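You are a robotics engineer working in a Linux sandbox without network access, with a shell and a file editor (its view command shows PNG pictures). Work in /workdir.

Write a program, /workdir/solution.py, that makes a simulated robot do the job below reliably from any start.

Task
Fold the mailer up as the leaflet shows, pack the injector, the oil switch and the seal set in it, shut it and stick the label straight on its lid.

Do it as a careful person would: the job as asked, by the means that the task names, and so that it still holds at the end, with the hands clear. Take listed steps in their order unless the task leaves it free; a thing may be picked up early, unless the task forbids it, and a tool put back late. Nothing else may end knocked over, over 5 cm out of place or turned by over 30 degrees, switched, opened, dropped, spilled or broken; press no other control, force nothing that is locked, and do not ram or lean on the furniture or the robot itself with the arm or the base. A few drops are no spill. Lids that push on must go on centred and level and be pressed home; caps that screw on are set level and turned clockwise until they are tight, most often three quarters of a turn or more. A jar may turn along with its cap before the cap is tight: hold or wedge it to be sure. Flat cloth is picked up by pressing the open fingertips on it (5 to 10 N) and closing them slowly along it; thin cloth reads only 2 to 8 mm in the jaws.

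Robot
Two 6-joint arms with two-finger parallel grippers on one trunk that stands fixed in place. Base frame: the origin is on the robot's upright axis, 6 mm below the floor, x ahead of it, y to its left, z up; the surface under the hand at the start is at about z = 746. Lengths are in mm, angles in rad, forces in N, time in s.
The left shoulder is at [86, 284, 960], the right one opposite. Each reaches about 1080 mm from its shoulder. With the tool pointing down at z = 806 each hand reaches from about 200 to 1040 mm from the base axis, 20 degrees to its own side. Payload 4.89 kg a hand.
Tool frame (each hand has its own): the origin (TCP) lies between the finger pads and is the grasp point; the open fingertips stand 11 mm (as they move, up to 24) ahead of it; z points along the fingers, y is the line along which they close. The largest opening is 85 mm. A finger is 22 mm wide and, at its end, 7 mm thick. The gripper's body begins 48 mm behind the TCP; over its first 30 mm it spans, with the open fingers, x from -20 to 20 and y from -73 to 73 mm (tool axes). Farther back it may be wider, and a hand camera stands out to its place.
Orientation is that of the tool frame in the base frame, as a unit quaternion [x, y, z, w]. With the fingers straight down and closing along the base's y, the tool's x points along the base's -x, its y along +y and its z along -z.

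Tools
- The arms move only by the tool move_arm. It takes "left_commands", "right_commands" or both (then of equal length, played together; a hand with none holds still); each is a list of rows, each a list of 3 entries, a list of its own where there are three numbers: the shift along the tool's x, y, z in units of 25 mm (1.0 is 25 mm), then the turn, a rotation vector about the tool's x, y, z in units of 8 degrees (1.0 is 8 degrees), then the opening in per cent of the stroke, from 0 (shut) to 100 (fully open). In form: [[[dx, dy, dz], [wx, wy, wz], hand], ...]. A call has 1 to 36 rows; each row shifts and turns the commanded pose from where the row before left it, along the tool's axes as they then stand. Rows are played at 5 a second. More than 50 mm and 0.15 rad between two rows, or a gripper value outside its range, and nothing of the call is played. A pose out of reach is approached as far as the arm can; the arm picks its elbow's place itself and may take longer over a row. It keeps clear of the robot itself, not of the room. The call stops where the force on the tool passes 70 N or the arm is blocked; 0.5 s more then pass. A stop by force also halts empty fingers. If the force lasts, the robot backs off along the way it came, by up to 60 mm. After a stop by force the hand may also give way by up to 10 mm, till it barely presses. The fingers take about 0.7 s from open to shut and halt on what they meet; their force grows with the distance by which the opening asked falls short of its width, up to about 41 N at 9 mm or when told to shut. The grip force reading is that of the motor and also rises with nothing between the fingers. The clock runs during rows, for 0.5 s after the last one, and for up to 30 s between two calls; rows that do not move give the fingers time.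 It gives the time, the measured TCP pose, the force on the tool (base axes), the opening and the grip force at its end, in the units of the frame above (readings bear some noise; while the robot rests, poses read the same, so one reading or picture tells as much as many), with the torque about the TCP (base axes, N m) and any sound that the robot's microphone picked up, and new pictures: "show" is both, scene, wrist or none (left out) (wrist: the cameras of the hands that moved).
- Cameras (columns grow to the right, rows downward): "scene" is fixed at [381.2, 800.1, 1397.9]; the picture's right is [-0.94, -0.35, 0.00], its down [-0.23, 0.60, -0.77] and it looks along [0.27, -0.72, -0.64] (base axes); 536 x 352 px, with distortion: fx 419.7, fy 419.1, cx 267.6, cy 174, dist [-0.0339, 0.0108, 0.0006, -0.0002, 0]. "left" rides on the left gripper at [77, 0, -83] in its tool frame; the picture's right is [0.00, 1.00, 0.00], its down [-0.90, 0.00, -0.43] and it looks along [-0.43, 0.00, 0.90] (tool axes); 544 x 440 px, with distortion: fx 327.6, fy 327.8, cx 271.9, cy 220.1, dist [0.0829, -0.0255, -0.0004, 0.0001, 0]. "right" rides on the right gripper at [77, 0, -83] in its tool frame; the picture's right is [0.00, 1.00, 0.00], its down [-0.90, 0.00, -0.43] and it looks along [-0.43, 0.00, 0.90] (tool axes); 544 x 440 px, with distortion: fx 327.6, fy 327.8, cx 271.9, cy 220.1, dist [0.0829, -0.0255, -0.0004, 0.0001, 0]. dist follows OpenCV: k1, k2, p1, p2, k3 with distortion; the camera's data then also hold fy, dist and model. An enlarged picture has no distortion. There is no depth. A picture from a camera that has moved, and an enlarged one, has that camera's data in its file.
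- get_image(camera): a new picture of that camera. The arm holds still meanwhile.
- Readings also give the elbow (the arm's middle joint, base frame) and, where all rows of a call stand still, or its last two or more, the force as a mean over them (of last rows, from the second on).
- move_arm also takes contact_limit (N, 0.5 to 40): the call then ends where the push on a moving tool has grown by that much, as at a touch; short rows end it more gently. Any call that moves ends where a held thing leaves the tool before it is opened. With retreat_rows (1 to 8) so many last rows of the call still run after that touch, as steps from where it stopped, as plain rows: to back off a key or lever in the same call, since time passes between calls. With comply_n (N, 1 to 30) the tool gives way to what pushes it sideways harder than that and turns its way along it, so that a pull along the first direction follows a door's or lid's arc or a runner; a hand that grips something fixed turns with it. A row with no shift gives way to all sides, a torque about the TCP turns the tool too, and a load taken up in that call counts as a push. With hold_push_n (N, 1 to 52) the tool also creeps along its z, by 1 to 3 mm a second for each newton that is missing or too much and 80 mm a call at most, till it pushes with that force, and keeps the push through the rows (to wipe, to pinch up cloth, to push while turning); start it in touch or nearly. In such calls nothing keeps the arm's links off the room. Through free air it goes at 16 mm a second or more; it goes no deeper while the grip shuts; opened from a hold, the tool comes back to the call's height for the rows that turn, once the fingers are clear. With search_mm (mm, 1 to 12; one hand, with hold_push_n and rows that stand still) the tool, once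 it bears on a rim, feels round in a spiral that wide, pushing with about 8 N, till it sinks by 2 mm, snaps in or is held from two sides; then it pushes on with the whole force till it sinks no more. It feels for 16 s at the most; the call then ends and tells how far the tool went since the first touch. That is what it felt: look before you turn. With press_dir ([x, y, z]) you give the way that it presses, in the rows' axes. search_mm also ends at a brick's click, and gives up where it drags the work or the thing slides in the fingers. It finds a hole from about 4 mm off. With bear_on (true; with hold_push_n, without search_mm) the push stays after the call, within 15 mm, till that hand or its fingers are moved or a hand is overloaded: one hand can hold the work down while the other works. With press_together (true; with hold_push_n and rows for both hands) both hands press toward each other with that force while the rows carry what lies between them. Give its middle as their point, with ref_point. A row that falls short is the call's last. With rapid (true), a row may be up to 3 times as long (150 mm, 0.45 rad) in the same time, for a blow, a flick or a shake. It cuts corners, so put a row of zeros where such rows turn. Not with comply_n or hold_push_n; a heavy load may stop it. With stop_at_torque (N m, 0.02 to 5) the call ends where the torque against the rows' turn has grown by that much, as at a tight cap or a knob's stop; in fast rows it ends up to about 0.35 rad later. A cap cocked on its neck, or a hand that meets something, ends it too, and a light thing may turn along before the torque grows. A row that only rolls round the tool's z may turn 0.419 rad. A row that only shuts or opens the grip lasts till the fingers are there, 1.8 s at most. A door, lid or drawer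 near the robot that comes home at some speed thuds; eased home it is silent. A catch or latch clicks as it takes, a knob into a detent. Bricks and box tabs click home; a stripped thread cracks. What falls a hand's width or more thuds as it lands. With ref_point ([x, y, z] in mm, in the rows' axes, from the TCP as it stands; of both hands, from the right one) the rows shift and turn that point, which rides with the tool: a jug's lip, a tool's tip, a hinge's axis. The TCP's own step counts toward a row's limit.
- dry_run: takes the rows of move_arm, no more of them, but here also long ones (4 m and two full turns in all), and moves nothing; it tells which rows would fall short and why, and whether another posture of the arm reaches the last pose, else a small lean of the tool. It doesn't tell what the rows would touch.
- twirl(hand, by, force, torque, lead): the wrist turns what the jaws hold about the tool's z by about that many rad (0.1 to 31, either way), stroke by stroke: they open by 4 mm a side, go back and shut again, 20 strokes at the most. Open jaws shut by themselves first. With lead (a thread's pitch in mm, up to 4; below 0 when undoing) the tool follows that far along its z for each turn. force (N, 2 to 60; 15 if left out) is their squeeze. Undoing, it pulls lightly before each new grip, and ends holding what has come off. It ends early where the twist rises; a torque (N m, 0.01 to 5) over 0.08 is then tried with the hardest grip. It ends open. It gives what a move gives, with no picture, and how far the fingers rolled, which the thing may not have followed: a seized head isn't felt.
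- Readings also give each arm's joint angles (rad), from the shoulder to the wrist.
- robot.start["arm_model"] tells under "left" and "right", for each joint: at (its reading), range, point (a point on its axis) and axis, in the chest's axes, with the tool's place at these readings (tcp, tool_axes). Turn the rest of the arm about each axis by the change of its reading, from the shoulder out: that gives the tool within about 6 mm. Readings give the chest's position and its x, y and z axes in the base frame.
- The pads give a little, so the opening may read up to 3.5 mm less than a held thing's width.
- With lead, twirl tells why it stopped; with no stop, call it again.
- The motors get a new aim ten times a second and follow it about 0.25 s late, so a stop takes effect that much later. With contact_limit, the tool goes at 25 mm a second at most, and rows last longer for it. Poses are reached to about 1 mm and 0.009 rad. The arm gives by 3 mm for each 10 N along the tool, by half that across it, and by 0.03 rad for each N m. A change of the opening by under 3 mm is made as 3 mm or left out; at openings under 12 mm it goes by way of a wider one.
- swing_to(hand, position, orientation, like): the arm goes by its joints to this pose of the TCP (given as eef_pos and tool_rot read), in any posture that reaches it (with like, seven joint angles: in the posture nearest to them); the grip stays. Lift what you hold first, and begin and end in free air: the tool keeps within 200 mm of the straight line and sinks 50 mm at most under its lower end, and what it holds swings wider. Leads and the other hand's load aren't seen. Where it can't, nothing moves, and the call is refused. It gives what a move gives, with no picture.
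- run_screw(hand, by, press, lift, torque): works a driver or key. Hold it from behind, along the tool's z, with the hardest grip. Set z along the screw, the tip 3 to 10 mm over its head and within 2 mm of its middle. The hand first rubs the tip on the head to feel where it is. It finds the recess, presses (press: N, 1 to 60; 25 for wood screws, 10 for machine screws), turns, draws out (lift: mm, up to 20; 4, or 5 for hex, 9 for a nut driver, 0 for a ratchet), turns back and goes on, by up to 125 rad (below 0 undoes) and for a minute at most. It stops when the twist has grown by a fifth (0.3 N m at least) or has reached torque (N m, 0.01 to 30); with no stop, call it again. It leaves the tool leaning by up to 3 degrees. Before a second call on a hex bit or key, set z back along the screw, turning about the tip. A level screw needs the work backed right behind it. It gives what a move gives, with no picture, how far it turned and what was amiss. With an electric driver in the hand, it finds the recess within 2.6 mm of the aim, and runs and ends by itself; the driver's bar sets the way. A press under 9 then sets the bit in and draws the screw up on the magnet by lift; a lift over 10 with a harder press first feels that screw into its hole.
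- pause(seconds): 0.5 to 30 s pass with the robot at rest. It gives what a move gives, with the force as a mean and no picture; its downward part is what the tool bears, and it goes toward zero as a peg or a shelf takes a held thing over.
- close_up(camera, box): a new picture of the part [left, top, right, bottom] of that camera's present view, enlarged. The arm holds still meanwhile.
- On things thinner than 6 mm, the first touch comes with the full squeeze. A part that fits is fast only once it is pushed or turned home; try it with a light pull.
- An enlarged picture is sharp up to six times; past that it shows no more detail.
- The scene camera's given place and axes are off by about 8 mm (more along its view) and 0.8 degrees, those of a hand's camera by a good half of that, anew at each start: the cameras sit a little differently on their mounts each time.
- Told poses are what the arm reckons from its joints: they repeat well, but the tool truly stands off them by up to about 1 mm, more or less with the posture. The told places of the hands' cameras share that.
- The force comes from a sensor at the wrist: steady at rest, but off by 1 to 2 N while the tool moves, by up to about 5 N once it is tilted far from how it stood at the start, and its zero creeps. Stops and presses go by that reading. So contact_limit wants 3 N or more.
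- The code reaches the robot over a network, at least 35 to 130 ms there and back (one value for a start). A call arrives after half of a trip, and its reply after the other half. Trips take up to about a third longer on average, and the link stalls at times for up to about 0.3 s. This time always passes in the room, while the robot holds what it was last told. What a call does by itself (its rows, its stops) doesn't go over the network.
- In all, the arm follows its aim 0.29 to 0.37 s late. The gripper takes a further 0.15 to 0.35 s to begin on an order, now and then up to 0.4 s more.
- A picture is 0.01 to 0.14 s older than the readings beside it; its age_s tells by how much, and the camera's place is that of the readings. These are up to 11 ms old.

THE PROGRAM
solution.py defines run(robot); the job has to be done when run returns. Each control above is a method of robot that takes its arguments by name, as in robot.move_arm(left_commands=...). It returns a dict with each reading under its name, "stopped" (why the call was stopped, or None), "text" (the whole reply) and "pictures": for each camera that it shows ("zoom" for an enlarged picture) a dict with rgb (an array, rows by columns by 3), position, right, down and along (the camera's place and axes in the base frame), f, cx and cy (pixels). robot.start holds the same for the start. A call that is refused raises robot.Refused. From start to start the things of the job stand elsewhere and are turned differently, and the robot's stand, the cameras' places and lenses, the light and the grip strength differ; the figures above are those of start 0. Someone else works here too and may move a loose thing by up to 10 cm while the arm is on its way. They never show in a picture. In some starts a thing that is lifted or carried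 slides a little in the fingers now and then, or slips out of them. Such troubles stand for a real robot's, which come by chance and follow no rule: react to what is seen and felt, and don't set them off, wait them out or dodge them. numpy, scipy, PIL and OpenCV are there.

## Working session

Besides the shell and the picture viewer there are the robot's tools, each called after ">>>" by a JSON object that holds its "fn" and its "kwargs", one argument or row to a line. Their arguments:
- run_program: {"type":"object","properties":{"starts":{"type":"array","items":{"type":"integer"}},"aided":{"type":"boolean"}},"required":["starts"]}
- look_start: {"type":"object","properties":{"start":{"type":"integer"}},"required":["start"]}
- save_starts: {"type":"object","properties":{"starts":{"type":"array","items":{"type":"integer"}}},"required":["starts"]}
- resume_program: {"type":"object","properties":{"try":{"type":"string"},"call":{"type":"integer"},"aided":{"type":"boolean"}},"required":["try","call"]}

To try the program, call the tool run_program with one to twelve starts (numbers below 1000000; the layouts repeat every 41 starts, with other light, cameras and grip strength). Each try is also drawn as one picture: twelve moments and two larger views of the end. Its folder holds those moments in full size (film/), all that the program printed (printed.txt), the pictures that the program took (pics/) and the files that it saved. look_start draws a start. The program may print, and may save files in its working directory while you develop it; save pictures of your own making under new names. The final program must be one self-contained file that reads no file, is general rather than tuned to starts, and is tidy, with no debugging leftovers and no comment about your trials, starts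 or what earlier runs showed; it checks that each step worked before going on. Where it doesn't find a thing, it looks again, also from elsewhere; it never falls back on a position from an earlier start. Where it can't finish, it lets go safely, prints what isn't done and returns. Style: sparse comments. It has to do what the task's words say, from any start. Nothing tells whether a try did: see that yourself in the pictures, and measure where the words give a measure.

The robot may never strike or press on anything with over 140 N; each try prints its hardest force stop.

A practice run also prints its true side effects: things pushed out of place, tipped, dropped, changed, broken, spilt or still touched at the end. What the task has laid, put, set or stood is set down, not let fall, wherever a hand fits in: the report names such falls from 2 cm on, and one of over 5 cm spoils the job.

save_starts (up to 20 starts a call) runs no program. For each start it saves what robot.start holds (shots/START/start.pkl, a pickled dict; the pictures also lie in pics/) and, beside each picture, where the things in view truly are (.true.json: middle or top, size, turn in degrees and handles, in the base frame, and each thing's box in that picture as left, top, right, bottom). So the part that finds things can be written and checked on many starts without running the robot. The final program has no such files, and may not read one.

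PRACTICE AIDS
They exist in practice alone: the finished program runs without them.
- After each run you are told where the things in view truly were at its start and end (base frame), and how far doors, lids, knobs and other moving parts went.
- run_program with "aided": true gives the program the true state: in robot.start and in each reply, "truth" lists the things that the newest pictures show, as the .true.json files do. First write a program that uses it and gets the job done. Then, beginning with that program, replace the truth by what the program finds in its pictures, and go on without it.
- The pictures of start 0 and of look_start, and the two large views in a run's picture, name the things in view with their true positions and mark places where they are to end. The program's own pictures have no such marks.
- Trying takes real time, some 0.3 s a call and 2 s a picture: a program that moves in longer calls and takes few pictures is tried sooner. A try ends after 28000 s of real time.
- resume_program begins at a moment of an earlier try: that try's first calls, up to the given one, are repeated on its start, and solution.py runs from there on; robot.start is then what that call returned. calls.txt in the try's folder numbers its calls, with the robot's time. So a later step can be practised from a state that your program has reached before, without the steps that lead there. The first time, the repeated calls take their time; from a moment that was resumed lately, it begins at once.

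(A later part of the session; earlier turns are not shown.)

```bash
cd /workdir && cat dev/see.py
```

```text
LENS = vec(77, 0, -83)


def viewpoint(frame, target, distance, R, gap=0.0):
    """The pose from which the hand's camera sees a point past its own fingers."""
    tcp = np.asarray(target, float) - R @ (distance * vec(-sind(10), 0, cosd(10)) + LENS)
    return frame.pose(tcp + R[:, 2] * tip_length(gap), R, gap)


def hand_capsules(pose, whole):
    half = pose.gap / 2
    parts = [((0, 0, -85), (0, 0, -260), 45)]
    for s in (1, -1):
        parts += [((0, s * (half + 6), -5), (0, s * (half + 8), -50), 16),
                  ((0, s * (half + 18), -58), (0, s * 52, -100), 24)]
    if whole:
        parts += [((82, 0, -130), (-45, 0, -130), 34), ((0, 0, -265), (0, 0, -300), 120)]
    return [(pose.tip + pose.R @ vec(*a), pose.tip + pose.R @ vec(*b), r) for a, b, r in parts]


class View:
    """A picture of a hand's camera; mounts holds how the cameras truly sit."""

    def __init__(self, hand, picture, mounts, poses):
        self.hand, self.mounts, self.rgb = hand, mounts, np.asarray(picture['rgb'])
        self.raw = dict(picture)  # DEBUG
        self.place = vec(*picture['position'])
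        self.axes = np.column_stack([picture[k] for k in ('right', 'down', 'along')])
        self.focal = vec(picture['f'], picture.get('fy', picture['f']))
        self.middle = vec(picture['cx'], picture['cy'])
        self.dist = picture.get('dist', np.zeros(5))
        self.smooth = cv2.GaussianBlur(self.rgb.astype('f4'), (0, 0), 0.7)
        self.blue = np.ascontiguousarray(self.smooth[..., 2])
        self.blockers = [c for h, p in poses.items() for c in hand_capsules(p, h != hand)]

    def camera(self, state=None):
        d = vec(*[(state or {}).get((self.hand, i), self.mounts.get((self.hand, i), 0.0)) for i in range(6)])
        return self.place + self.axes @ d[:3], self.axes @ cv2.Rodrigues(np.radians(d[3:]))[0]

    def project(self, P, state=None):
        eye, axes = self.camera(state)
        d = (P - eye) @ axes
        depth = np.maximum(d[..., 2], 1e-3)
        x, y, k = d[..., 0] / depth, d[..., 1] / depth, self.dist
        r2 = np.minimum(x * x + y * y, 1.6)
        s = 1 + k[0] * r2 + k[1] * r2 * r2 + 2 * k[2] * np.clip(y, -2, 2) + 2 * k[3] * np.clip(x, -2, 2)
        return np.stack([x * s + k[3] * r2, y * s + k[2] * r2], -1) * self.focal + self.middle

    def shows(self, P):
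        """Which points lie in the picture and are not behind a hand."""
        uv = self.project(P)
        ok = (uv > 4).all(-1) & (uv < vec(*self.blue.shape[::-1]) - 5).all(-1)
        eye = self.camera()[0]
        ray = P - eye
        length2 = (ray * ray).sum(-1)
        for a, b, r in self.blockers:
            for c in np.linspace(a, b, 2 + int(1.5 * np.linalg.norm(b - a) / r)) - eye:
                along = ray @ c
                t = np.clip(along / length2, 0, 1)
                ok &= c @ c - 2 * t * along + t * t * length2 > r * r
        return ok

    def sample(self, image, uv):
        uv = np.clip(uv, -10, 2000).astype('f4')
        return cv2.remap(image, uv[..., 0], uv[..., 1], cv2.INTER_LINEAR, borderMode=cv2.BORDER_REPLICATE)

    def steps(self, uv, normal, reach):
        """How sharply the picture turns from pale to dark along these normals, every half pixel."""
        at = np.arange(-int(2 * reach) - 2, int(2 * reach) + 3) / 2
        line = uv[:, None] + at[:, None] * normal[:, None]
        across = normal[:, None, ::-1] * (1, -1)
        b = sum(self.sample(self.blue, line + k * across) for k in (-1.5, 0, 1.5)) / 3
        level = maximum_filter1d(b, 11, axis=1)[:, 2:-2]
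        return at[2:-2], (b[:, :-4] - b[:, 4:]) / (level + 15)


class Sheet:
    """Hinged panels whose outlines are matched to pictures. A state holds x, y, z, yaw and the creases' angles."""

    def __init__(self, panels, thickness):
        self.panels, self.names, self.thickness = panels, list(panels), thickness
        self.raster = np.full((1400, 1400), 255, np.uint8)
        rows = []
        for i, (name, (parent, crease, way, outline)) in enumerate(panels.items()):
            corners = np.array(outline, float)
            cv2.fillPoly(self.raster, [np.round(corners * 2 + 700).astype(np.int32)], i)
            creases = [(c, w, o) for n, (p, c, w, o) in panels.items() if p and name in (n, p)]
            for a, b in zip(corners, np.roll(corners, -1, 0)):
                n = int(np.linalg.norm(b - a) / 5)
                for t in (np.arange(n) + 0.5) / max(n, 1):
                    p = a + t * (b - a)
                    cut = not any(abs((p - c) @ w) < 0.1 for c, w, _ in creases)
                    rows.append((i, cut, *p, 0, *unit(b - a)[::-1] * (1, -1), 0))
        rows = np.array(rows)
        self.owner, self.cut, self.spot, self.out = rows[:, 0].astype(int), rows[:, 1] > 0, rows[:, 2:5], rows[:, 5:]

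    def frames(self, s):
        R0 = turn('z', s['yaw']) @ turn('x', s.get('pitch', 0)) @ turn('y', s.get('roll', 0))
        R, t = zip(*[panel_frame(n, s, self.panels) for n in self.names])
        return R0 @ np.array(R), np.array(t) @ R0.T + (s['x'], s['y'], s['z'])

    def first_hit(self, frames, eye, P, skip):
        """Distance past each point at which its line of sight meets another panel."""
        length = np.linalg.norm(P - eye, axis=1)
        first = np.full(len(P), np.inf)
        for i, (R, t) in enumerate(zip(*frames)):
            e, ray = (eye - t) @ R, (P - eye) @ R
            k = (self.thickness * (e[2] > 0) - e[2]) / np.where(abs(ray[:, 2]) < 1e-6, 1e-6, ray[:, 2])
            cell = np.clip((e[:2] + k[:, None] * ray[:, :2]) * 2 + 700.5, 0, 1399).astype(int)
            hit = (self.raster[cell[:, 1], cell[:, 0]] == i) & (k > 0) & (skip != i)
            first = np.where(hit, np.minimum(first, (k - 1) * length), first)
        return first

    def edges(self, s, view, only=None):
        """The outline points that this view should show: their numbers, flat places, pixels and normals."""
        frames = R, t = self.frames(s)
        eye = view.camera(s)[0]
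        n = np.flatnonzero(np.isin(self.owner, [self.names.index(k) for k in only or self.names]))
        R, t, spot = R[self.owner[n]], t[self.owner[n]], self.spot[n].copy()
        spot[:, 2] = self.thickness * (((eye - t) * R[:, :, 2]).sum(1) > 0)
        P, out = np.einsum('nij,nj->ni', R, spot) + t, np.einsum('nij,nj->ni', R, self.out[n])
        uv = view.project(P, s)
        along = view.project(P + np.cross(R[:, :, 2], out), s) - uv
        normal = along[:, ::-1] * (1, -1) / (np.linalg.norm(along, axis=1)[:, None] + 1e-9)
        spread = ((view.project(P + out, s) - uv) * normal).sum(1)
        normal *= np.sign(spread)[:, None]
        far_face = P + R[:, :, 2] * (self.thickness - 2 * spot[:, 2:])
        rim = ((view.project(far_face, s) - uv) * normal).sum(1)
        margin = out * (2 / np.maximum(abs(spread), 0.2))[:, None]
        ok = view.shows(P) & (abs(spread) > 0.2)
        ok &= self.first_hit(frames, eye, P - margin, self.owner[n]) > -3
        beyond = self.first_hit(frames, eye, P + margin, self.owner[n])
        ok &= np.isinf(beyond) | (self.cut[n] & (rim > 1.2) & (beyond > -3))
        return n[ok], spot[ok], uv[ok], normal[ok]

    def support(self, s, views, only=None, reach=2.0):
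        """For each outline point in sight, how clearly the pictures show an edge there, from 0 to 1."""
        found = [np.zeros(0)]
        for view in views:
            _, _, uv, normal = self.edges(s, view, only)
            if len(uv):
                found.append(np.clip((view.steps(uv, normal, reach)[1].max(1) - 0.06) / 0.1, 0, 1))
        return np.concatenate(found)

    def scan(self, s, views, key, values, only=None):
        scores = [(self.support({**s, key: v}, views, only) - 0.4).sum() for v in values]
        return {**s, key: float(values[int(np.argmax(np.convolve(scores, (1, 2, 1), 'same')))])}

    def fit(self, start, views, free, reaches=(8, 4, 2.5, 2), only=None):
        """Refine the free entries of a state; free gives how far off each may be."""
        keys, sigma = list(free), vec(*free.values())
        x = x0 = vec(*[start.get(k, 0.0) for k in keys])

        def state(values):
            return {**start, **dict(zip(keys, values))}

        def misses(values):
            s = state(values)
            R, t = self.frames(s)
            return np.concatenate([((view.project(np.einsum('nij,nj->ni', R[own], spot) + t[own], s) - goal)
                                    * normal).sum(1) for view, own, spot, goal, normal in matches])

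        for reach in reaches:
            matches = []
            for view in views:
                n, spot, uv, normal = self.edges(state(x), view, only)
                if len(n):
                    at, drop = view.steps(uv, normal, reach + 0.5)
                    best = (drop * np.exp(-0.5 * (at / reach) ** 2))[:, 1:-1].argmax(1) + 1
                    for _ in range(2):
                        a, b, c = [drop[np.arange(len(n)), best + k] for k in (-1, 0, 1)]
                        shift = at[best] + 0.25 * (a - c) / np.minimum(a - 2 * b + c, -1e-6)
                        best = np.clip(best + (c > b) - 1 * (a > b), 1, len(at) - 2)
                    ok = (b > 0.09) & (b >= np.maximum(a, c))
                    matches.append((view, self.owner[n][ok], spot[ok], (uv + shift[:, None] * normal)[ok], normal[ok]))
            if sum(len(m[1]) for m in matches) < 5:
                break
            miss = misses(x)
            J = np.column_stack([(misses(x + 0.02 * e) - miss) / 0.02 for e in np.eye(len(x))])
            step = np.zeros(len(x))
            for scale in np.linspace(reach / 2, reach / 4, 6):
                weight = 0.3 / (1 + ((miss + J @ step) / scale) ** 2)
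                step = -np.linalg.solve(J.T * weight @ J + np.diag(sigma ** -2),
                                        J.T * weight @ miss + (x - x0) / sigma ** 2)
            x = x + step
        self.matches = matches  # DEBUG
        return state(x)


MAILER = Sheet(PANELS, 3.0)
CELL = 4.0
GRID = np.dstack(np.meshgrid(np.arange(250, 1300, CELL), np.arange(-900, 900, CELL)))


def from_above(view, z):
    """The picture laid out on a level plane over GRID, and where it holds."""
    P = np.dstack([GRID, np.full(GRID.shape[:2], z)])
    return view.sample(view.smooth, view.project(P)) + 4, view.shows(P)


def wood_and_card(view, z):
    rgb, seen = from_above(view, z)
    warm, yellow = np.log(rgb[..., 0] / rgb[..., 2]), np.log(rgb[..., 1] / rgb[..., 2])
    middle = seen & (abs(GRID[..., 0] - 750) < 170) & (abs(GRID[..., 1]) < 600)
    if middle.sum() < 100:
        return np.zeros_like(seen), np.zeros_like(seen), seen
    sure = middle & (yellow > np.percentile(yellow[middle], 85) - 0.15)
    wood = (abs(yellow - np.median(yellow[sure])) < 0.2) & (abs(warm - np.median(warm[sure])) < 0.3)
    card = (warm < np.median(warm[sure]) - 0.4) & (rgb[..., 2] > 1.3 * np.median(rgb[..., 2][sure]))
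    return wood & seen, card & seen, seen


def spot_blank(views, z):
    """Rough place of the flat blank, by matching its shape at every turn."""
    evidence = np.clip(sum(card * 1.0 - wood for wood, card, _ in [wood_and_card(v, z) for v in views]), -1, 1)
    shape = cv2.resize((MAILER.raster < 255).astype('f4'), (175, 175), interpolation=cv2.INTER_AREA)
    shape = 2 * shape - cv2.dilate(shape, np.ones((11, 11)))
    best = []
    for yaw in range(-180, 180, 3):
        turned = cv2.warpAffine(shape, cv2.getRotationMatrix2D((87, 87), -yaw, 1), (175, 175))
        score = cv2.filter2D(evidence.astype('f4'), -1, turned, borderType=cv2.BORDER_CONSTANT)
        best.append((score.max(), *GRID.reshape(-1, 2)[score.argmax()], z, yaw))
    return dict(zip(('x', 'y', 'z', 'yaw'), max(best)[1:]))


def table_edge(views, z, near=None):
    """A frame on the table's front edge, with x along it to the right and y into the table."""
    along = np.arange(-500.0, 501, 8)
    if near is None:
        near, depth, turns = Frame((500, 0, z), -90), np.arange(-260.0, 261), np.arange(-14, 14.1, 0.2)
    else:
        depth, turns = np.arange(-45.0, 46), np.arange(-2, 2.01, 0.05)
    P = near.o + along[:, None, None] * near.R[:, 0] + depth[None, :, None] * near.R[:, 1]
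    rise = np.zeros(P.shape[:2], 'f4')
    for view in views:
        rgb = view.sample(view.smooth, view.project(P)) + 4
        yellow = cv2.GaussianBlur(np.log(rgb[..., 1] ** 2 / rgb[..., 2] / rgb[..., 0]), (9, 1), 1.5)
        rise += np.clip(np.gradient(yellow, axis=1), 0, 0.08) * view.shows(P)
    best = []
    for a in turns:
        cols = np.arange(len(depth)) + along[:, None] * np.tan(np.radians(a))
        score = np.sum([np.interp(c, np.arange(len(depth)), r, 0, 0) for c, r in zip(cols, rise)], axis=0)
        best.append((score.max(), depth[score.argmax()], a))
    score, shift, a = max(best)
    return Frame(near.point(0, shift, 0), near.yaw + a) if score > 0.8 else None


# name: (size, the colour channel that stands out, and by how much)
CARTONS = {'injector': ((105, 46, 22), 0, 0.5), 'seal set': ((70, 45, 22), 1, 0.11),
           'oil switch': ((60, 36, 32), 2, 0.17)}
COMPASS = np.array([(cosd(a), sind(a)) for a in range(0, 360, 10)])
CORNERS = np.array([(x, y, z) for z in (0, 1) for x, y in ((-0.5, -0.5), (0.5, -0.5), (0.5, 0.5), (-0.5, 0.5))])


def carton_blobs(view, white, name, level):
    """Patches of a carton's colour: where they would lie at that level, their size in mm2 and their outline."""
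    _, channel, margin = CARTONS[name]
    tone = np.log(view.smooth / white + 0.03)
    lead = tone[..., channel] - np.delete(tone, channel, axis=2).max(2)
    mask = ((lead > margin) & (tone.max(2) > -1.9)).astype(np.uint8)
    eye, axes = view.camera()
    join = 2 * int(6 * view.focal[0] / (eye[2] - level)) + 1
    count, labels = cv2.connectedComponents(cv2.dilate(mask, np.ones((join, join))))
    for k in np.argsort(-np.bincount(labels[mask > 0], minlength=count))[:8]:
        pixels = np.argwhere((labels == k) & (mask > 0))[:, ::-1]
        if len(pixels) > 30:
            hull = cv2.convexHull(pixels.astype('f4'))[:, 0]
            rays = np.c_[(hull - view.middle) / view.focal, np.ones(len(hull))] @ axes.T
            if (rays[:, 2] < -0.2).all():
                flat = (eye + rays * (level - eye[2]) / rays[:, 2:])[:, :2]
                yield (flat.max(0) + flat.min(0)) / 2, cv2.contourArea(flat.astype('f4')), hull


def find_carton(views, whites, name, floor, where, tolerance):
    """The frame under a carton's middle, with x along its length; where tells which places count."""
    size = vec(*CARTONS[name][0])
    fits = []
    for view in views:
        for spot, area, hull in carton_blobs(view, whites[view.hand], name, floor + size[2] / 2):
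            if not (0.35 < area / size[0] / size[1] < 3.2 and where(vec(*spot, floor))):
                continue
            scale = np.linalg.norm(view.camera()[0] - (*spot, floor)) / view.focal[0]

            def corners(q):
                return CORNERS * size @ turn('z', q[2]).T + (q[0], q[1], floor)

            def misses(q):
                outline = (view.project(corners(q)) @ COMPASS.T).max(0) + q[3]
                spare = (outline - (hull @ COMPASS.T).max(0)) * scale
                return np.append(np.where(spare > 0, 2 * np.log1p(abs(spare) / 2), spare), 3 * q[3])

            fit = min((least_squares(misses, (*spot, a, 0), loss='soft_l1', max_nfev=25) for a in (0, 45, 90, 135)),
                      key=lambda f: f.cost)
            hidden = 1 - view.shows(corners(fit.x)).mean()
            fits.append((np.sqrt(np.mean(fit.fun ** 2)) + 4 * hidden + 0.5 * scale, *fit.x[:3]))
    if fits and min(fits)[0] < tolerance:
        _, x, y, yaw = min(fits)
        note('carton', name, np.round(min(fits), 1))  # DEBUG
        return Frame((x, y, floor), yaw)
    return None


LABEL = Sheet({'label': (None, (0, 0), (0, 1), both_halves([(55, -46), (55, 46)]))}, 0.0)
FEEDER_HEIGHT = 75.0


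def spot_label(views, whites, z):
    """Rough place of the label: a pale oblong with the dark feeder behind it."""
    shape = np.zeros((2, 61, 61), 'f4')
    shape[0, 19:42, 17:44] = 1
    shape[1, 42:55, 15:46] = 1
    shape[0] = 2 * shape[0] - cv2.dilate(shape[0], np.ones((5, 5)))
    pale, dark = np.zeros((2, *GRID.shape[:2]), 'f4')
    for view in views:
        rgb, seen = from_above(view, z + FEEDER_HEIGHT)
        rgb = rgb / whites[view.hand]
        pale += seen * (cv2.morphologyEx(rgb[..., 2], cv2.MORPH_CLOSE, np.ones((5, 5))) > 0.7)
        dark += seen * ((rgb[..., 2] < 0.5) & (rgb[..., 2] > rgb[..., 1]) & (rgb[..., 2] < 1.8 * rgb[..., 0]))
    best = []
    for yaw in range(-180, 180, 3):
        warp = cv2.getRotationMatrix2D((30, 30), -yaw, 1)
        a, b = [cv2.filter2D(np.minimum(e, 1), -1, cv2.warpAffine(k, warp, (61, 61))) / k[k > 0].sum()
                for e, k in zip((pale, dark), shape)]
        score = a * np.maximum(b, 0)
        best.append((score.max(), *GRID.reshape(-1, 2)[score.argmax()], z + FEEDER_HEIGHT, yaw))
    return dict(zip(('x', 'y', 'z', 'yaw'), max(best)[1:])) if max(best)[0] > 0.25 else None


def card_colour(views, s):
    """The colour that each hand's camera gives the flat blank."""
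    P = np.mgrid[-80:81:10, -100:281:10, 3:4].reshape(3, -1).T @ turn('z', s['yaw']).T + (s['x'], s['y'], s['z'])
    return {h: np.median(np.vstack([v.sample(v.smooth, v.project(P)[None])[0][v.shows(P)]
                                    for v in views if v.hand == h]), axis=0) for h in ('left', 'right')}
```

```bash
cd /workdir && cat dev/place.py
```

```text
PLACE = dict(x=15, y=15, yaw=5)


class Job(Rig):
    """The robot and what it knows of the scene."""

    def __init__(self, robot):
        super().__init__(robot)
        self.mounts, self.cartons = {}, {}
        self.box = self.edge = self.label = self.whites = None

    @property
    def M(self):
        return frame_of(self.box)

    def look(self, paths=None, hands=None):
        if paths:
            self.move(paths, speed=200, rest=2)
        poses = {h: self.measured(h) for h in self.at}
        views = [View(h, self.robot.get_image(camera=h)['pictures'][h], self.mounts, poses) for h in hands or paths]
        keep(self, views)  # DEBUG
        return views


def frame_of(state):
    return Frame((state['x'], state['y'], state['z']), state['yaw'])


def over(g, hand, goal, height=130):
    """A way to the goal that first rises to this height above the table."""
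    level = g.box['z'] + height
    return [p.moved(UP * max(0, level - p.tip[2])) for p in (g.at[hand], goal)] + [goal]


def overviews(g):
    """Pairs of pictures of the whole table, from one vantage after another."""
    room = Frame((0, 0, 740), -90)
    for across, ahead, distance, tilt in ((270, 565, 540, 0), (270, 830, 570, 18), (470, 720, 500, 10),
                                          (170, 720, 480, 10)):
        poses = {HAND[s]: viewpoint(room, (s * across, ahead, 0), distance, lean(tilt, -90, -90)) for s in HAND}
        yield g.look({h: [g.at[h].moved(UP * max(0, 1010 - g.at[h].tip[2])), p] for h, p in poses.items()})


def find_blank(g, z):
    views = []
    for pair in overviews(g):
        views += pair
        if len(views) > 2:
            state = MAILER.fit(spot_blank(views, z), views, dict(PLACE, z=10), (12, 8, 5))
            if MAILER.support(state, views, reach=5).sum() > 200:
                return state, views
    raise Halt('the flat mailer was not found')


def middle(g):
    """A frame at the middle of the flat blank."""
    return Frame(g.M.point(0, 50, 0), g.M.yaw)


def survey(g):
    g.box, views = find_blank(g, 741)
    square = Frame(middle(g).o, -90)
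    for across, tilt, toward, camera in ((50, 28, -45, -20), (60, 34, -35, -150)):
        views += g.look({HAND[s]: viewpoint(square, (s * across, 0, 0), 380, slant(s, tilt, toward, camera))
                         for s in HAND})
    mounts = {(h, i): 4 if i < 3 else 0.5 for h in g.at for i in range(6)}
    g.box = MAILER.fit(g.box, views, {**PLACE, 'z': 10, **mounts}, (12, 7, 4))
    g.move({HAND[s]: [above(square, (s * 105, 0), tilted(s, 8, 0), g.box['z'] - square.o[2] + z) for z in (116, 16)]
            for s in HAND})
    g.move({h: p.moved(UP * -19) for h, p in g.at.items()}, speed=30, rest=1)
    if min(g.force(h)[2] for h in g.at) < 3:
        g.move({h: p.moved(UP * -7) for h, p in g.at.items()}, speed=30, rest=1)
    g.box['z'] = np.mean([g.measured(h).tip[2] for h in g.at]) - 3.2
    g.move({h: p.moved(UP * 60) for h, p in g.at.items()})
    g.box = MAILER.fit(g.box, views, {**PLACE, **mounts}, (5, 3, 2, 2))
    g.mounts.update({k: g.box.pop(k) for k in mounts})
    g.whites, z = card_colour(views, g.box), g.box['z']
    more = overviews(g)
    while not find_things(g, views):
        pair = next(more, None)
        if pair is None:
            raise Halt('the table edge, the label or a carton was not found')
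        views += pair
    close = g.look({HAND[s]: over(g, HAND[s], g.edge.pose((s * 200, 90, 220), lean(0, 0, -90))) for s in HAND})
    g.edge = table_edge(close, z, g.edge) or g.edge
    versus(g, 'survey edge %.0f %.1f' % (g.edge.o[0], g.edge.yaw))  # DEBUG


def find_things(g, views):
    z = g.box['z']
    g.edge, g.label = table_edge(views[:2] + views[8:], z), spot_label(views[:4] + views[8:], g.whites, z)
    if not (g.edge and g.label):
        return False
    g.label = LABEL.fit(g.label, views, dict(PLACE, z=2))
    g.cartons = {name: find_carton(views, g.whites, name, z, lambda p: on_table(g, p), 9) for name in CARTONS}
    return all(g.cartons.values())


def on_table(g, p):
    return 0 < g.edge.local(p)[1] < 620 and abs(p[1]) < 750


def outside(frame, size, P):
    """Distance of points from an oblong that is centred in a frame."""
    return np.linalg.norm(np.maximum(abs(frame.local(P)[..., :2]) - vec(*size[:2]) / 2, 0), axis=-1)


FEEDER = (120, 118, 75)
OVERHANG = 20.0
NOOK = vec(164.6, 73.1)


def feeder(g):
    return Frame(frame_of(g.label).point(0, 36, -FEEDER[2]), g.label['yaw'])


def workplace(g, room=300, depth=OVERHANG):
    """A place for the mailer with this much room to the feeder, this far behind the table's edge."""
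    corners = g.edge.local([feeder(g).point(c * (120, 164, 0)) for c in CORNERS])
    return Frame(g.edge.point(min(280, corners[:, 0].min()) - room, depth, 0), g.edge.yaw)


def outlines(path):
    """Points on the blank's rim along a path of its middle; a path's rows are x, y, z, yaw."""
    rim = MAILER.spot[MAILER.cut][::3] - (0, 50, 0)
    return np.array([rim @ turn('z', p[3]).T + p[:3] for p in path])


def plan_slide(g):
    """A path to the workplace that keeps off the feeder and off what stands at the back of the table."""
    start, work = vec(*middle(g).o, g.M.yaw), workplace(g)
    yaw = start[3] + wrap(work.yaw - start[3])
    pivot, goal = work.point(0, 160, 0), vec(*work.point(0, 60, 0), yaw)
    routes = [[start, goal]]
    for bearing in (-90, -120, -150, 180, -60):
        for length in (10, 60, 130):
            aside = start + (*work.R @ vec(cosd(bearing), sind(bearing), 0) * length, 0)
            routes += [[start, aside, goal], [start, aside, vec(*pivot, start[3]), vec(*pivot, yaw), goal]]
    best = []
    for route in routes:
        path = np.vstack([start] + [np.linspace(a, b, 2 + int(np.linalg.norm((b - a) * (1, 1, 1, 3)) / 14))[1:]
                                    for a, b in zip(route, route[1:])])
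        rim = outlines(path)
        room = outside(feeder(g), FEEDER, rim).min(1)
        cell = np.clip(g.M.local(rim[g.edge.local(rim)[..., 1] > 440])[:, :2] * 2 + 700, 0, 1399).astype(int)
        strays = (MAILER.raster[cell[:, 1], cell[:, 0]] == 255).sum()
        near_edge = np.maximum(0, 60 - g.edge.local(path[1:, :3])[:, 1]).sum()
        best.append((10 * np.maximum(0, 25 - room).sum() + 5 * strays + near_edge + len(path), len(best), path))
    return min(best)[2]


def above(frame, spot, R, height):
    """Shut fingers whose lowest point is this high over a spot."""
    return frame.pose(touching((*spot, height), -UP, R), R)


def stretch(p, side=-1):
    """How far a point lies beyond the easy reach of an upright hand."""
    return np.linalg.norm(p[:2] - (60, -420 * side)) - 880


def reaching(p, side, camera):
    """Tool axes as upright as the arm's reach allows at this point."""
    tilt = np.interp(stretch(p, side), (-500, -420, 0, 150), (-8, 0, 0, 35))
    return lean(tilt, np.degrees(np.arctan2(-420 * side - p[1], 60 - p[0])), camera)


def fingers_at(place, spots, height):
    """Shut fingers of the right and the left hand at two spots beside the blank."""
    poses = {}
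    for side, spot in zip(HAND, spots):
        p = Frame(place[:3], place[3]).point(spot[0], spot[1] - 50, height)
        R = reaching(p, side, place[3] - 90 * np.sign(spots[0][0]))
        poses[HAND[side]] = Pose((*p[:2], touching(p, -UP, R)[2]), R, 0)
    return poses


def shove(g, path, loose, snug):
    """Set the fingers down at the loose spots and push the blank along the path from the snug ones."""
    g.move({h: over(g, h, p) for h, p in fingers_at(path[0], loose, 12).items()})
    g.move(fingers_at(path[0], loose, -0.7), speed=35)
    steps = [fingers_at(p, snug, -0.7) for p in path]
    g.move({h: [s[h] for s in steps] for h in g.at}, speed=110 if len(path) > 4 else 25, rest=2)
    g.move({h: [p, p.moved(UP * 40)] for h, p in fingers_at(path[-1], loose, 1).items()})
    x, y, _ = Frame(path[-1, :3], path[-1, 3]).point(0, -50, 0)
    g.box.update(x=x, y=y, yaw=path[-1, 3])


def slide(g, path):
    """Cage the blank by two opposite nooks between ear and side flap, and take it as far as one stroke goes."""
    def merit(nook):
        swing = abs(wrap(path[:, 3] + np.degrees(np.arctan2(nook[1], nook[0])) + 90))
        return np.cumprod(swing < 72).sum(), (path[0, 3] - path[-1, 3]) * nook.prod()

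    nook = max((NOOK * (u, v) for u in (1, -1) for v in (1, -1)), key=merit)
    spots = np.array([nook, -nook])
    shove(g, path[:merit(nook)[0]], spots + 7 * np.sign(spots), spots + 3 * np.sign(spots))


def square_up(g, work):
    """Push each side flap by its edge to where it belongs."""
    ends = [np.sign(work.local(g.M.point(side * 185, 0, 0))[1]) for side in HAND]
    path = np.array([(*middle(g).o, g.M.yaw), (*work.point(0, 50, 0), g.M.yaw + wrap(work.yaw - g.M.yaw))])
    shove(g, path, *[[(side * 185, end * v) for side, end in zip(HAND, ends)] for v in (78, 69.3)])


def locate_blank(g):
    square = Frame(middle(g).o, -90)
    views = g.look({HAND[s]: over(g, HAND[s], viewpoint(square, (s * 90, 0, 0), 380, tilted(s, 12, 0))) for s in HAND})
    state = MAILER.fit(g.box, views, PLACE, (16, 10, 5, 2.5, 2))
    note('support %.2f' % MAILER.support(state, views).mean(), 'lag', g.M.local(frame_of(state).o).round(1), round(state['yaw'] - g.M.yaw, 1))  # DEBUG
    if MAILER.support(state, views).mean() < 0.6:
        state = dict(find_blank(g, g.box['z'])[0], z=g.box['z'])
    g.box = state
    versus(g, 'blank')  # DEBUG


def place_blank(g):
    for _ in range(10):
        work, path = workplace(g), plan_slide(g)
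        rim = outlines(path)
        fingers = [Frame(p[:3], p[3]).point(u, v, 0) for p in path for u in (-185, 185) for v in (-140, 40)]
        clear_away(g, np.vstack([*rim, *fingers, rim[-1] - 30 * work.R[:, 0]]))
        off = work.local(g.M.o)
        note('off', off.round(1), round(wrap(g.M.yaw - work.yaw), 1))  # DEBUG
        if abs(off[0]) < 15 and abs(off[1]) + 4 * abs(wrap(g.M.yaw - work.yaw)) < 6:
            return
        if abs(off[0]) < 15 and abs(off[1]) + 3 * abs(wrap(g.M.yaw - work.yaw)) < 45:
            square_up(g, work)
        else:
            slide(g, path)
        locate_blank(g)
    raise Halt('the flat mailer would not slide to the edge of the table')


def clear_away(g, swept):
    """Set aside the cartons that lie far off or where the blank will pass."""
    for name in sorted(CARTONS, key=lambda n: -g.cartons[n].o[1]):
        size = CARTONS[name][0]
        for _ in range(4):
            if outside(g.cartons[name], size, swept).min() > 15 and stretch(g.cartons[name].o) < 0:
                break
            grip = pick(g, name, across=True)
            carton = g.cartons[name]
            spots = [Frame(g.edge.point(-left, depth, 0), carton.yaw)
                     for left in range(300, 601, 15) for depth in range(90, 361, 15)]
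            others = np.vstack([f.point(c * k * CARTONS[n][0]) for n, f in g.cartons.items() if n != name
                                for c in CORNERS[:4] for k in ((1, 1, 0), (0, 1, 0))])
            spot = min(spots, key=lambda f: np.linalg.norm(f.o - carton.o) + 50 * (
                max(0, 40 - outside(f, size, swept).min()) + max(0, 50 - outside(f, size, others).min())
                + max(0, 500 - f.o[0]) + max(0, stretch(f.o) + 20)))
            level = unit(grip.R[:, 1] * (1, 1, 0))
            x = np.cross(level, grip.R[:, 2])
            goal = Pose(grip.tip + spot.o - carton.o, aim(np.cross(x, level), x), grip.gap)
            g.move({'left': [grip.moved(UP * 40), goal.moved(UP * 40), goal.moved(UP * 8)]})
            if holds(g, name, across=True):
                g.move({'left': goal.moved(-UP)}, speed=20, contact_limit=6)
                g.cartons[name] = spot
                let_go(g, 'left', 16)
            else:
                let_go(g, 'left', 16)
                seek_carton(g, name)
        else:
            raise Halt('the %s could not be set aside' % name)


def let_go(g, hand, wider):
    g.move({hand: g.at[hand].moved(gap=min(85, g.at[hand].gap + wider))}, rest=3)
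    g.move({hand: g.at[hand].moved(UP * 90)})


def holds(g, name, across):
    return g.width('left') > CARTONS[name][0][across] - 3.6


def seek_carton(g, name):
    for views in overviews(g):
        found = find_carton(views, g.whites, name, g.box['z'], lambda p: on_table(g, p), 9)
        if found:
            g.cartons[name] = found
            return
    raise Halt('the %s was not found' % name)


def pick(g, name, across, depth=14):
    """Grip a carton from above with the left hand, across its width or along its length."""
    size = CARTONS[name][0]

    def grip_pose():
        carton = g.cartons[name]
        R = reaching(carton.o, -1, 180 + wrap(carton.yaw + (0 if across else 90) - 180, 180))
        return Pose(carton.point(0, 0, max(size[2] - depth, 3 + 42 * abs(R[2, 1]))), R, min(85, size[across] + 22))

    for _ in range(7):
        hover = grip_pose().moved(UP * 100)
        views = g.look({'left': over(g, 'left', hover, 100)})
        found = find_carton(views, g.whites, name, g.box['z'], lambda p: on_table(g, p), 5)
        if not found:
            seek_carton(g, name)
            continue
        g.cartons[name] = found
        if not fake(g) and name in g.robot.T: note('pick', name, found.local(g.robot.T[name]['centre']).round(1), round(wrap(g.robot.T[name]['yaw'] - found.yaw, 180), 1))  # DEBUG
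        grip = grip_pose()
        if np.linalg.norm((grip.tip - hover.tip)[:2]) > 25:
            continue
        g.move({'left': [grip.moved(UP * 60), grip.moved(UP * (depth + 12))]})
        if g.move({'left': grip}, speed=25, contact_limit=7):
            continue
        grip = grip.moved(gap=size[across] - 5)
        g.move({'left': grip}, rest=4)
        note('grip', g.width('left'), g.last.get('left_finger_force'))  # DEBUG
        if holds(g, name, across):
            return grip
        let_go(g, 'left', 25)
    raise Halt('the %s could not be gripped' % name)
```

```bash
cd /workdir && cat dev/fold.py dev/main.py dev/dbg.py mk.py
```

```text
def hold(g, hand, spot, R):
    """Pin the card to the table."""
    g.move({hand: [above(g.M, spot, R, 45), above(g.M, spot, R, 9)]})
    g.move({hand: above(g.M, spot, R, -13)}, speed=30)


def rise(g, hand, by):
    g.move({hand: [g.at[hand].moved(UP * 14), g.at[hand].moved(UP * by)]}, speed=100)


def carried_by(name):
    return [name] + [n for child, panel in PANELS.items() if panel[0] == name for n in carried_by(child)]


def measure(g, views, ranges):
    """Update the mailer's place and the angles of the panels named, which lie within the ranges given."""
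    moved = [n for name in ranges for n in carried_by(name)]
    state = MAILER.fit(g.box, views, dict(x=6, y=6, yaw=3), (16, 10, 5), [n for n in PANELS if n not in moved])
    for name, (low, high) in ranges.items():
        state = MAILER.scan(state, views, name, np.arange(low, high, 1.0), carried_by(name))
    loose = {n: 2 for n in PANELS if abs(state.get(n, 0)) > 20} | {n: 5 for n in moved}
    g.box = MAILER.fit(state, views, dict(x=3, y=3, yaw=1) | loose, (8, 4, 2.5, 2))
    versus(g, 'measure %.2f' % MAILER.support(g.box, views, moved).mean(), [n for n in loose if abs(g.box[n]) > 3])  # DEBUG
    if MAILER.support(g.box, views, moved).mean() < 0.5:
        raise Halt('the mailer is not as expected')


def on_tuck(g, back):
    """The slanted fingers bear on the right rim of the tuck flap."""
    r, below = np.interp(back, (0, 90), (208, 194)), 16 + 16 * max(0, cosd(back))
    return g.M.pose((69, 61.5 + r * cosd(back) + below * sind(back), r * sind(back) - below * cosd(back)),
                    lean(46, 0, 180))


def on_wall(g, name, spot, angle, R):
    """Near the end of a wall's travel the push goes straight down, so that the blank stays put."""
    return g.M.pose(behind(name, spot, {name: min(angle, 148)}, R) - UP * 0.9 * max(0, angle - 148), R)


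def on_back(g, back):
    R = lean(7, 70, 180)
    return on_wall(g, 'back', (0, 108), back, R)


def on_front(g, front):
    R = lean(np.interp(front, (30, 110), (29, 5)), -90, 0)
    return on_wall(g, 'front', (40, -np.interp(front, (0, 60), (117, 108))), front, R)


def start_back(g):
    """Tip the blank over the table's edge to get a finger under its far end, and break the back crease."""
    M, upright, R = g.M, lean(0, 0, -90), lean(46, 0, 180)
    lever = 100 - g.edge.local(M.o)[1]
    g.move({'left': [above(M, (-10, -100), upright, z) for z in (60, 7)],
            'right': [M.pose((135, 272, 120), R), M.pose((110, 272, 14), R)]})
    g.move({'left': above(M, (-10, -100), upright, 3 - 0.28 * lever)}, speed=20, rest=1)
    g.move({'right': M.pose((69, 272, 12), R)}, speed=60)
    g.move({'left': above(M, (-10, -100), upright, 10)}, speed=30)
    rise(g, 'left', 40)
    hold(g, 'left', (-50, 15), lean(30, 180, -90))
    g.box['back'] = 75
    g.move({'right': [on_tuck(g, a) for a in (15, 30, 45, 60, 75)]}, speed=120)
    tell(g, 'up', 'scene')  # DEBUG
    g.box['back'] = 35
    g.move({'right': [on_tuck(g, a) for a in (60, 45, 28)]}, speed=120)
    rise(g, 'left', 40)


def raise_back(g):
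    start_back(g)
    hold(g, 'left', (-205, 15), lean(25, 180, -90))
    bend = 150
    for _ in range(4):
        R, aside = lean(20, 20, 180), 110 * g.M.R[:, 0]
        arc = [on_tuck(g, a) for a in np.linspace(g.box['back'] - 10, 130, 8)]
        down = [g.M.pose(behind('lid', (50, 205), {'back': 127}, R), R), on_back(g, 128)]
        g.box['back'] = 128
        g.move({'right': arc}, speed=150)
        g.move({'right': down}, speed=100)
        g.box['back'] = bend
        g.move({'right': on_back(g, bend)}, speed=40, rest=40)
        tell(g, 'held %d' % bend, 'right')  # DEBUG
        g.box['back'] = 128
        g.move({'right': down[-1]}, speed=60)
        g.move({'right': [down[0], arc[-1]]}, speed=100)
        g.box['back'] = bend - 63
        arc = [on_tuck(g, a) for a in np.linspace(130, 62, 6)]
        g.move({'right': arc}, speed=120)
        views = g.look({'right': [arc[-1].moved(aside), viewpoint(g.M, (70, 50, 70), 360, tilted(1, 45, 0))]})
        measure(g, views, {'back': (15, 110)})
        if g.box['back'] > 84 or bend >= 160:
            break
        bend = min(160, bend + 1.2 * (88 - g.box['back']))
        start = on_tuck(g, g.box['back'] - 10)
        g.move({'right': [start.moved(aside), start]})
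    g.bend = bend
    rise(g, 'left', 90)


def raise_front(g):
    g.move({'left': g.M.pose((-70, 0, 100), lean(30, -163, -90))})
    hold(g, 'left', (-50, 9), lean(30, -163, -90))
    under, out = on_front(g, 0).moved(UP * -8), -g.M.R[:, 1]
    g.move({'right': [under.moved(20 * out + UP * 90), under.moved(20 * out + UP * 5)]})
    g.move({'right': under}, speed=60)
    bend, start = g.bend, 0
    for _ in range(3):
        g.box['front'] = bend
        g.move({'right': [on_front(g, a) for a in np.linspace(start, bend, 11)]}, speed=60, rest=40)
        tell(g, 'held %d' % bend, 'right')  # DEBUG
        g.box['front'] = bend - 63
        g.move({'right': [on_front(g, a) for a in np.linspace(bend, 55, 7)]}, speed=60)
        views = g.look({'right': [g.at['right'].moved(UP * 60), viewpoint(g.M, (70, -20, 30), 280, tilted(1, 25, 0))]})
        measure(g, views, {'front': (15, 110)})
        if g.box['front'] > 85 or bend >= 160:
            break
        bend, start = min(160, bend + 1.2 * (90 - g.box['front'])), 55
        g.move({'right': [on_front(g, start).moved(UP * 60), on_front(g, start)]})


def on_ear(g, side, end, angle):
    wall = 'back' if end > 0 else 'front'
    ear = wall + ' ear', side
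    R = tilted(side, np.interp(angle, (0, 70, 160), (42, 38, 33) if end > 0 else (5, 22, 22)),
               np.interp(angle, (0, 45, 160), (-15, 10, 19) if end > 0 else (6, 0, -18)))
    return g.M.pose(behind(ear, (side * 143, end * 80), {wall: 86, ear: angle}, R), R)


def backed_off(pose, by):
    return pose.moved(-by * pose.R[:, 2])


def look_at_side(g, side):
    return g.look({HAND[side]: viewpoint(g.M, (side * 90, 5, 30), 290, tilted(side, 28, 0))})


def fold_ears(g, side):
    hand = HAND[side]
    ears = {1: ('back ear', side), -1: ('front ear', side)}
    bends = {1: 154, -1: 154}
    for _ in range(4):
        for end, bend in bends.items():
            start = g.box.get(ears[end], 0) - 20
            first = on_ear(g, side, end, start)
            g.move({hand: [backed_off(first, 90), first]})
            g.box[ears[end]] = bend
            g.move({hand: [on_ear(g, side, end, a) for a in np.linspace(start, bend, 10)]}, speed=70, rest=30)
            tell(g, 'held %d' % bend, hand)  # DEBUG
            g.box[ears[end]] = 90
            g.move({hand: [on_ear(g, side, end, a) for a in np.linspace(bend, 60, 6)]}, speed=70)
            g.move({hand: backed_off(g.at[hand], 90)})
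        measure(g, look_at_side(g, side), {ear: (-20, 125) for ear in ears.values()})
        bends = {end: min(170, bend + 1.3 * (93 - g.box[ears[end]])) for end, bend in bends.items()
                 if g.box[ears[end]] < 86}
        if not bends:
            return


def on_flap(g, side, outer, curl):
    """The inner finger bears on the side flap, and the outer one backs the wall once the flap curls over."""
    total = outer + curl
    R = tilted(side, np.interp(total, (30, 100, 205, 240), (32, 14, 14, 7)),
               np.interp(total, (30, 100, 220), (-12, 15, 38)))
    Rp, t = panel_frame(('inner', side), {('outer', side): outer, ('top', side): curl / 2, ('inner', side): curl / 2})
    out = R[:, 1] * np.sign(R[0, 1] * side)
    hull = np.vstack([TIP_HULL, TIP_HULL * (1, 0, 1)]) @ R.T
    depth = (hull[hull @ out < 0.1] @ Rp[:, 2]).max()
    corner = t + Rp @ vec(side * np.interp(total, (10, 60, 100, 240), (226, 210, 206, 213)),
                          np.interp(total, (30, 100, 220), (-53, -15, 32)), -depth)
    gap = np.interp(curl, (10, 60), (0, 1)) * max(0, np.interp(curl, (100, 125), (114, 106)) - side * corner[0]) / abs(out[0])
    return g.M.pose(corner + out * gap / 2, R, gap)


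def roll_side(g, side):
    hand = HAND[side]
    under, out = on_flap(g, side, 0, 0).moved(UP * -8), side * g.M.R[:, 0]
    g.move({hand: [under.moved(20 * out + UP * 90), under.moved(20 * out + UP * 5)]})
    g.move({hand: under}, speed=60)
    for steps, speed in (([(a, min(a, 10)) for a in range(0, 91, 15)], 80),
                         ([(90, a) for a in (30, 50, 70, 85)], 50),  # DEBUG
                         ([(90, a) for a in (105, 120, 135, 150)], 50)):
        outer, curl = steps[-1]
        g.box.update({('outer', side): outer, ('top', side): curl / 2, ('inner', side): curl / 2})
        g.move({hand: [on_flap(g, side, *step) for step in steps]}, speed=speed)
        tell(g, 'flap %d F%.0f' % (curl, g.force(hand)[2]), hand, 'scene')  # DEBUG
    R = tilted(side, 0, 38)
    shut = g.M.pose((side * 100, 32, 32), R, 6)
    g.move({hand: [between(g.at[hand], shut, t) for t in np.linspace(0.1, 1, 8)]}, rest=4)
    tell(g, 'closed', hand)  # DEBUG
    g.clicks = 0
    # The palm presses on the rolled edge until both tabs click into their slots.
    for z in (7, 2, -2, -5, -8, -11):
        g.move({hand: g.M.pose((side * 100, 32, z), R, 8)}, speed=20, rest=1)
        if g.force(hand)[2] > 57 or g.clicks > 1:
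            break
    g.move({hand: [g.M.pose((side * 100, 32, 24), R, 8), g.M.pose((side * 100, 32, 30), R, 30)]}, rest=2)
    if g.clicks < 2 and not fake(g):
        raise Halt('the tabs of the %s wall did not click home' % hand)
    g.box.update({(n, side): 90 for n in ('top', 'inner', 'front ear', 'back ear')}, front=88, back=88)
    g.move({hand: g.M.pose((side * 100, 10, 95), tilted(side, 0, 20), 30)})


def grip_wall(g, side):
    R = tilted(side, 0, 0)
    g.move({HAND[side]: [g.M.pose((side * 100, -8, z), R, 40) for z in (95, 32)]})
    g.move({HAND[side]: g.at[HAND[side]].moved(gap=0)}, rest=4)


def shift_box(g, side, goal):
    """Slide the box by the wall that is gripped."""
    grip = g.at[HAND[side]]
    pose = goal.pose(g.M.local(grip.tip), g.M.R.T @ grip.R)
    g.box.update(x=goal.o[0], y=goal.o[1], yaw=goal.yaw)
    g.move({HAND[side]: pose}, speed=70, rest=1)


def right_wall(g):
    fold_ears(g, 1)
    roll_side(g, 1)
    rise(g, 'left', 30)
    g.move({'left': g.M.pose((-150, 10, 130), tilted(-1, 25, 0))})


def left_ears(g):
    grip_wall(g, 1)
    shift_box(g, 1, workplace(g, 170, OVERHANG - 3))
    measure(g, look_at_side(g, -1), {(n, -1): (-25, 10) for n in ('front ear', 'back ear')})
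    fold_ears(g, -1)


def left_wall(g):
    roll_side(g, -1)


STEPS = [('finding the things', survey), ('laying out the mailer', place_blank), ('raising the back wall', raise_back),
         ('raising the front wall', raise_front), ('rolling in the right wall', right_wall),
         ('', left_ears), ('rolling in the left wall', left_wall)]


import pickle, time, traceback
LOG = open('log.txt', 'w', buffering=1)
def note(*a):
    print(*a, file=LOG)
def fake(g): return type(g.robot).__name__=='Fake'
def short(n):
    return (n if isinstance(n,str) else 'RL'[n[1]<0]+n[0]).replace('mailer ','').replace('right ','R').replace('left ','L').replace(' wall','').replace('wall ','').replace('lid wing','wing').replace(' flap','').replace('ack ear','e').replace('ront ear','e')
def log(g, hands):
    r = g.last
    extra = [l for l in r['text'].split('\n') if not l.startswith(('time_s', 'left_', 'right_', 'chest', 'left joints', 'right joints'))]
    s = 't=%.1f' % r['time_s']
    M = g.M if getattr(g,'box',None) else Frame((0, 0, 0), 0)
    f = lambda a: ','.join('%.0f' % x for x in a)
    for h in hands:
        m = g.measured(h)
        s += ' | %s %s e %s F %s g %.1f' % (h[0], f(M.local(m.tip)), f((m.tip - g.at[h].tip) @ M.R), f(g.force(h) @ M.R), r[h + '_grip_width'])
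    note(s.replace('-0,','0,').replace('-0 ','0 '), *[e[:110] for e in extra])
class Spy:
    def __init__(s, robot): s.r=robot; s.start=robot.start; s.Refused=robot.Refused; s.n=0; s.T={}; s.all={}
    def __getattr__(s, name):
        def call(**k):
            s.n+=1; r=getattr(s.r,name)(**k)
            if name=='move_arm': s.T={}
            if r.get('pictures'):
                s.T.update({t['name']:t for t in r.get('truth',[])}); s.all.update(s.T)
            return r
        return call
def versus(g,tag,keys=()):
    """Compare the belief with the truth of the newest pictures."""
    if fake(g): return
    T=g.robot.T; m=T.get('mailer'); A={short(n):t['now'] for n,t in T.items() if 'now' in t}
    s='SEE %s'%tag
    if m: s+=' err %.1f,%.1f,%.1f %.1fd t%d'%(*g.M.local(vec(*m['centre'])-UP*1.5),wrap(m['yaw']-g.M.yaw),m['tilt'])
    s+=''.join(' %s=%.0f/%s'%(short(k),g.box[k],'%.0f'%A.pop(short(k)) if short(k) in A else '?') for k in keys)
    note(s,'|',' '.join('%s=%.0f'%kv for kv in sorted(A.items()) if abs(kv[1])>1.5 and abs(kv[1]-90)>3.5))
def tell(g,tag,*cams):
    if fake(g): return
    for c in cams: g.robot.get_image(camera=c)
    versus(g,tag)
def keep(g,views):
    if fake(g): return
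    pickle.dump(dict(views=[(v.hand,v.raw) for v in views],poses={h:vars(g.measured(h)) for h in g.at},T=dict(g.robot.T),state=freeze(g)),open('v%03d.pkl'%g.robot.n,'wb'))
def freeze(g):
    def f(x):
        if isinstance(x,Pose): return ('Pose',x.tip.tolist(),x.R.tolist(),x.gap)
        if isinstance(x,Frame): return ('Frame',x.o.tolist(),float(x.yaw))
        if isinstance(x,dict): return {k:f(v) for k,v in x.items()}
        if isinstance(x,np.ndarray): return ('array',x.tolist())
        return x.item() if isinstance(x,np.generic) else x
    return f({k:v for k,v in vars(g).items() if k not in('robot','last')})
def thaw(x):
    if isinstance(x,dict): return {k:thaw(v) for k,v in x.items()}
    if isinstance(x,tuple) and x[0]=='Pose': return Pose(x[1],np.array(x[2]),x[3])
    if isinstance(x,tuple) and x[0]=='Frame': return Frame(*x[1:])
    if isinstance(x,tuple) and x[0]=='array': return np.array(x[1])
    return x
def run(robot):
    g = Job(Spy(robot))
    names=[f.__name__ for _,f in STEPS]
    if RESUME: vars(g).update(thaw(RESUME[1])); g.robot.n=RESUME[0]
    try:
        for _,f in STEPS[names.index(FIRST):names.index(LAST)+1]:
            note('STAGE',f.__name__,g.robot.n,'t=%.0f'%g.last['time_s'])
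            open('s_%s.txt'%f.__name__,'w').write(repr((g.robot.n,freeze(g))))
            f(g)
        note('DONE',g.robot.n,'t=%.0f'%g.last['time_s'])
        open('s_next.txt','w').write(repr((g.robot.n,freeze(g))))
    except Halt as e:
        note('HALT', e)
    except Exception:
        note('CRASH', traceback.format_exc())
    if g.box: tell(g,'end','scene','left','right')
"""mk.py FIRST LAST [run]  -> debug solution.py;  mk.py final -> the finished one"""
import sys,re,glob,os,py_compile
os.chdir('/workdir')
FILES=[f for f in 'lib geom see place fold pack shut label main'.split() if os.path.exists(f'dev/{f}.py')]
s=''.join(open(f'dev/{f}.py').read() for f in FILES)
a=sys.argv[1:]
if a[0]=='final':
    s=''.join(l for l in s.splitlines(True) if '# DEBUG' not in l)
else:
    r=None
    if len(a)>2:
        d=glob.glob('runs/'+a[2]+'*')[0];f=f'{d}/s_{a[0]}.txt'
        r=open(f if os.path.exists(f) else d+'/s_next.txt').read();print('resume',d[5:],'call',eval(r)[0])
    s+=open('dev/dbg.py').read()+(open('dev/exp.py').read() if os.path.exists('dev/exp.py') else '')+f'\nFIRST,LAST={a[0]!r},{a[1]!r}\nRESUME={r}\n'
open('solution.py','w').write(s);py_compile.compile('solution.py',doraise=True);os.system('date')
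```

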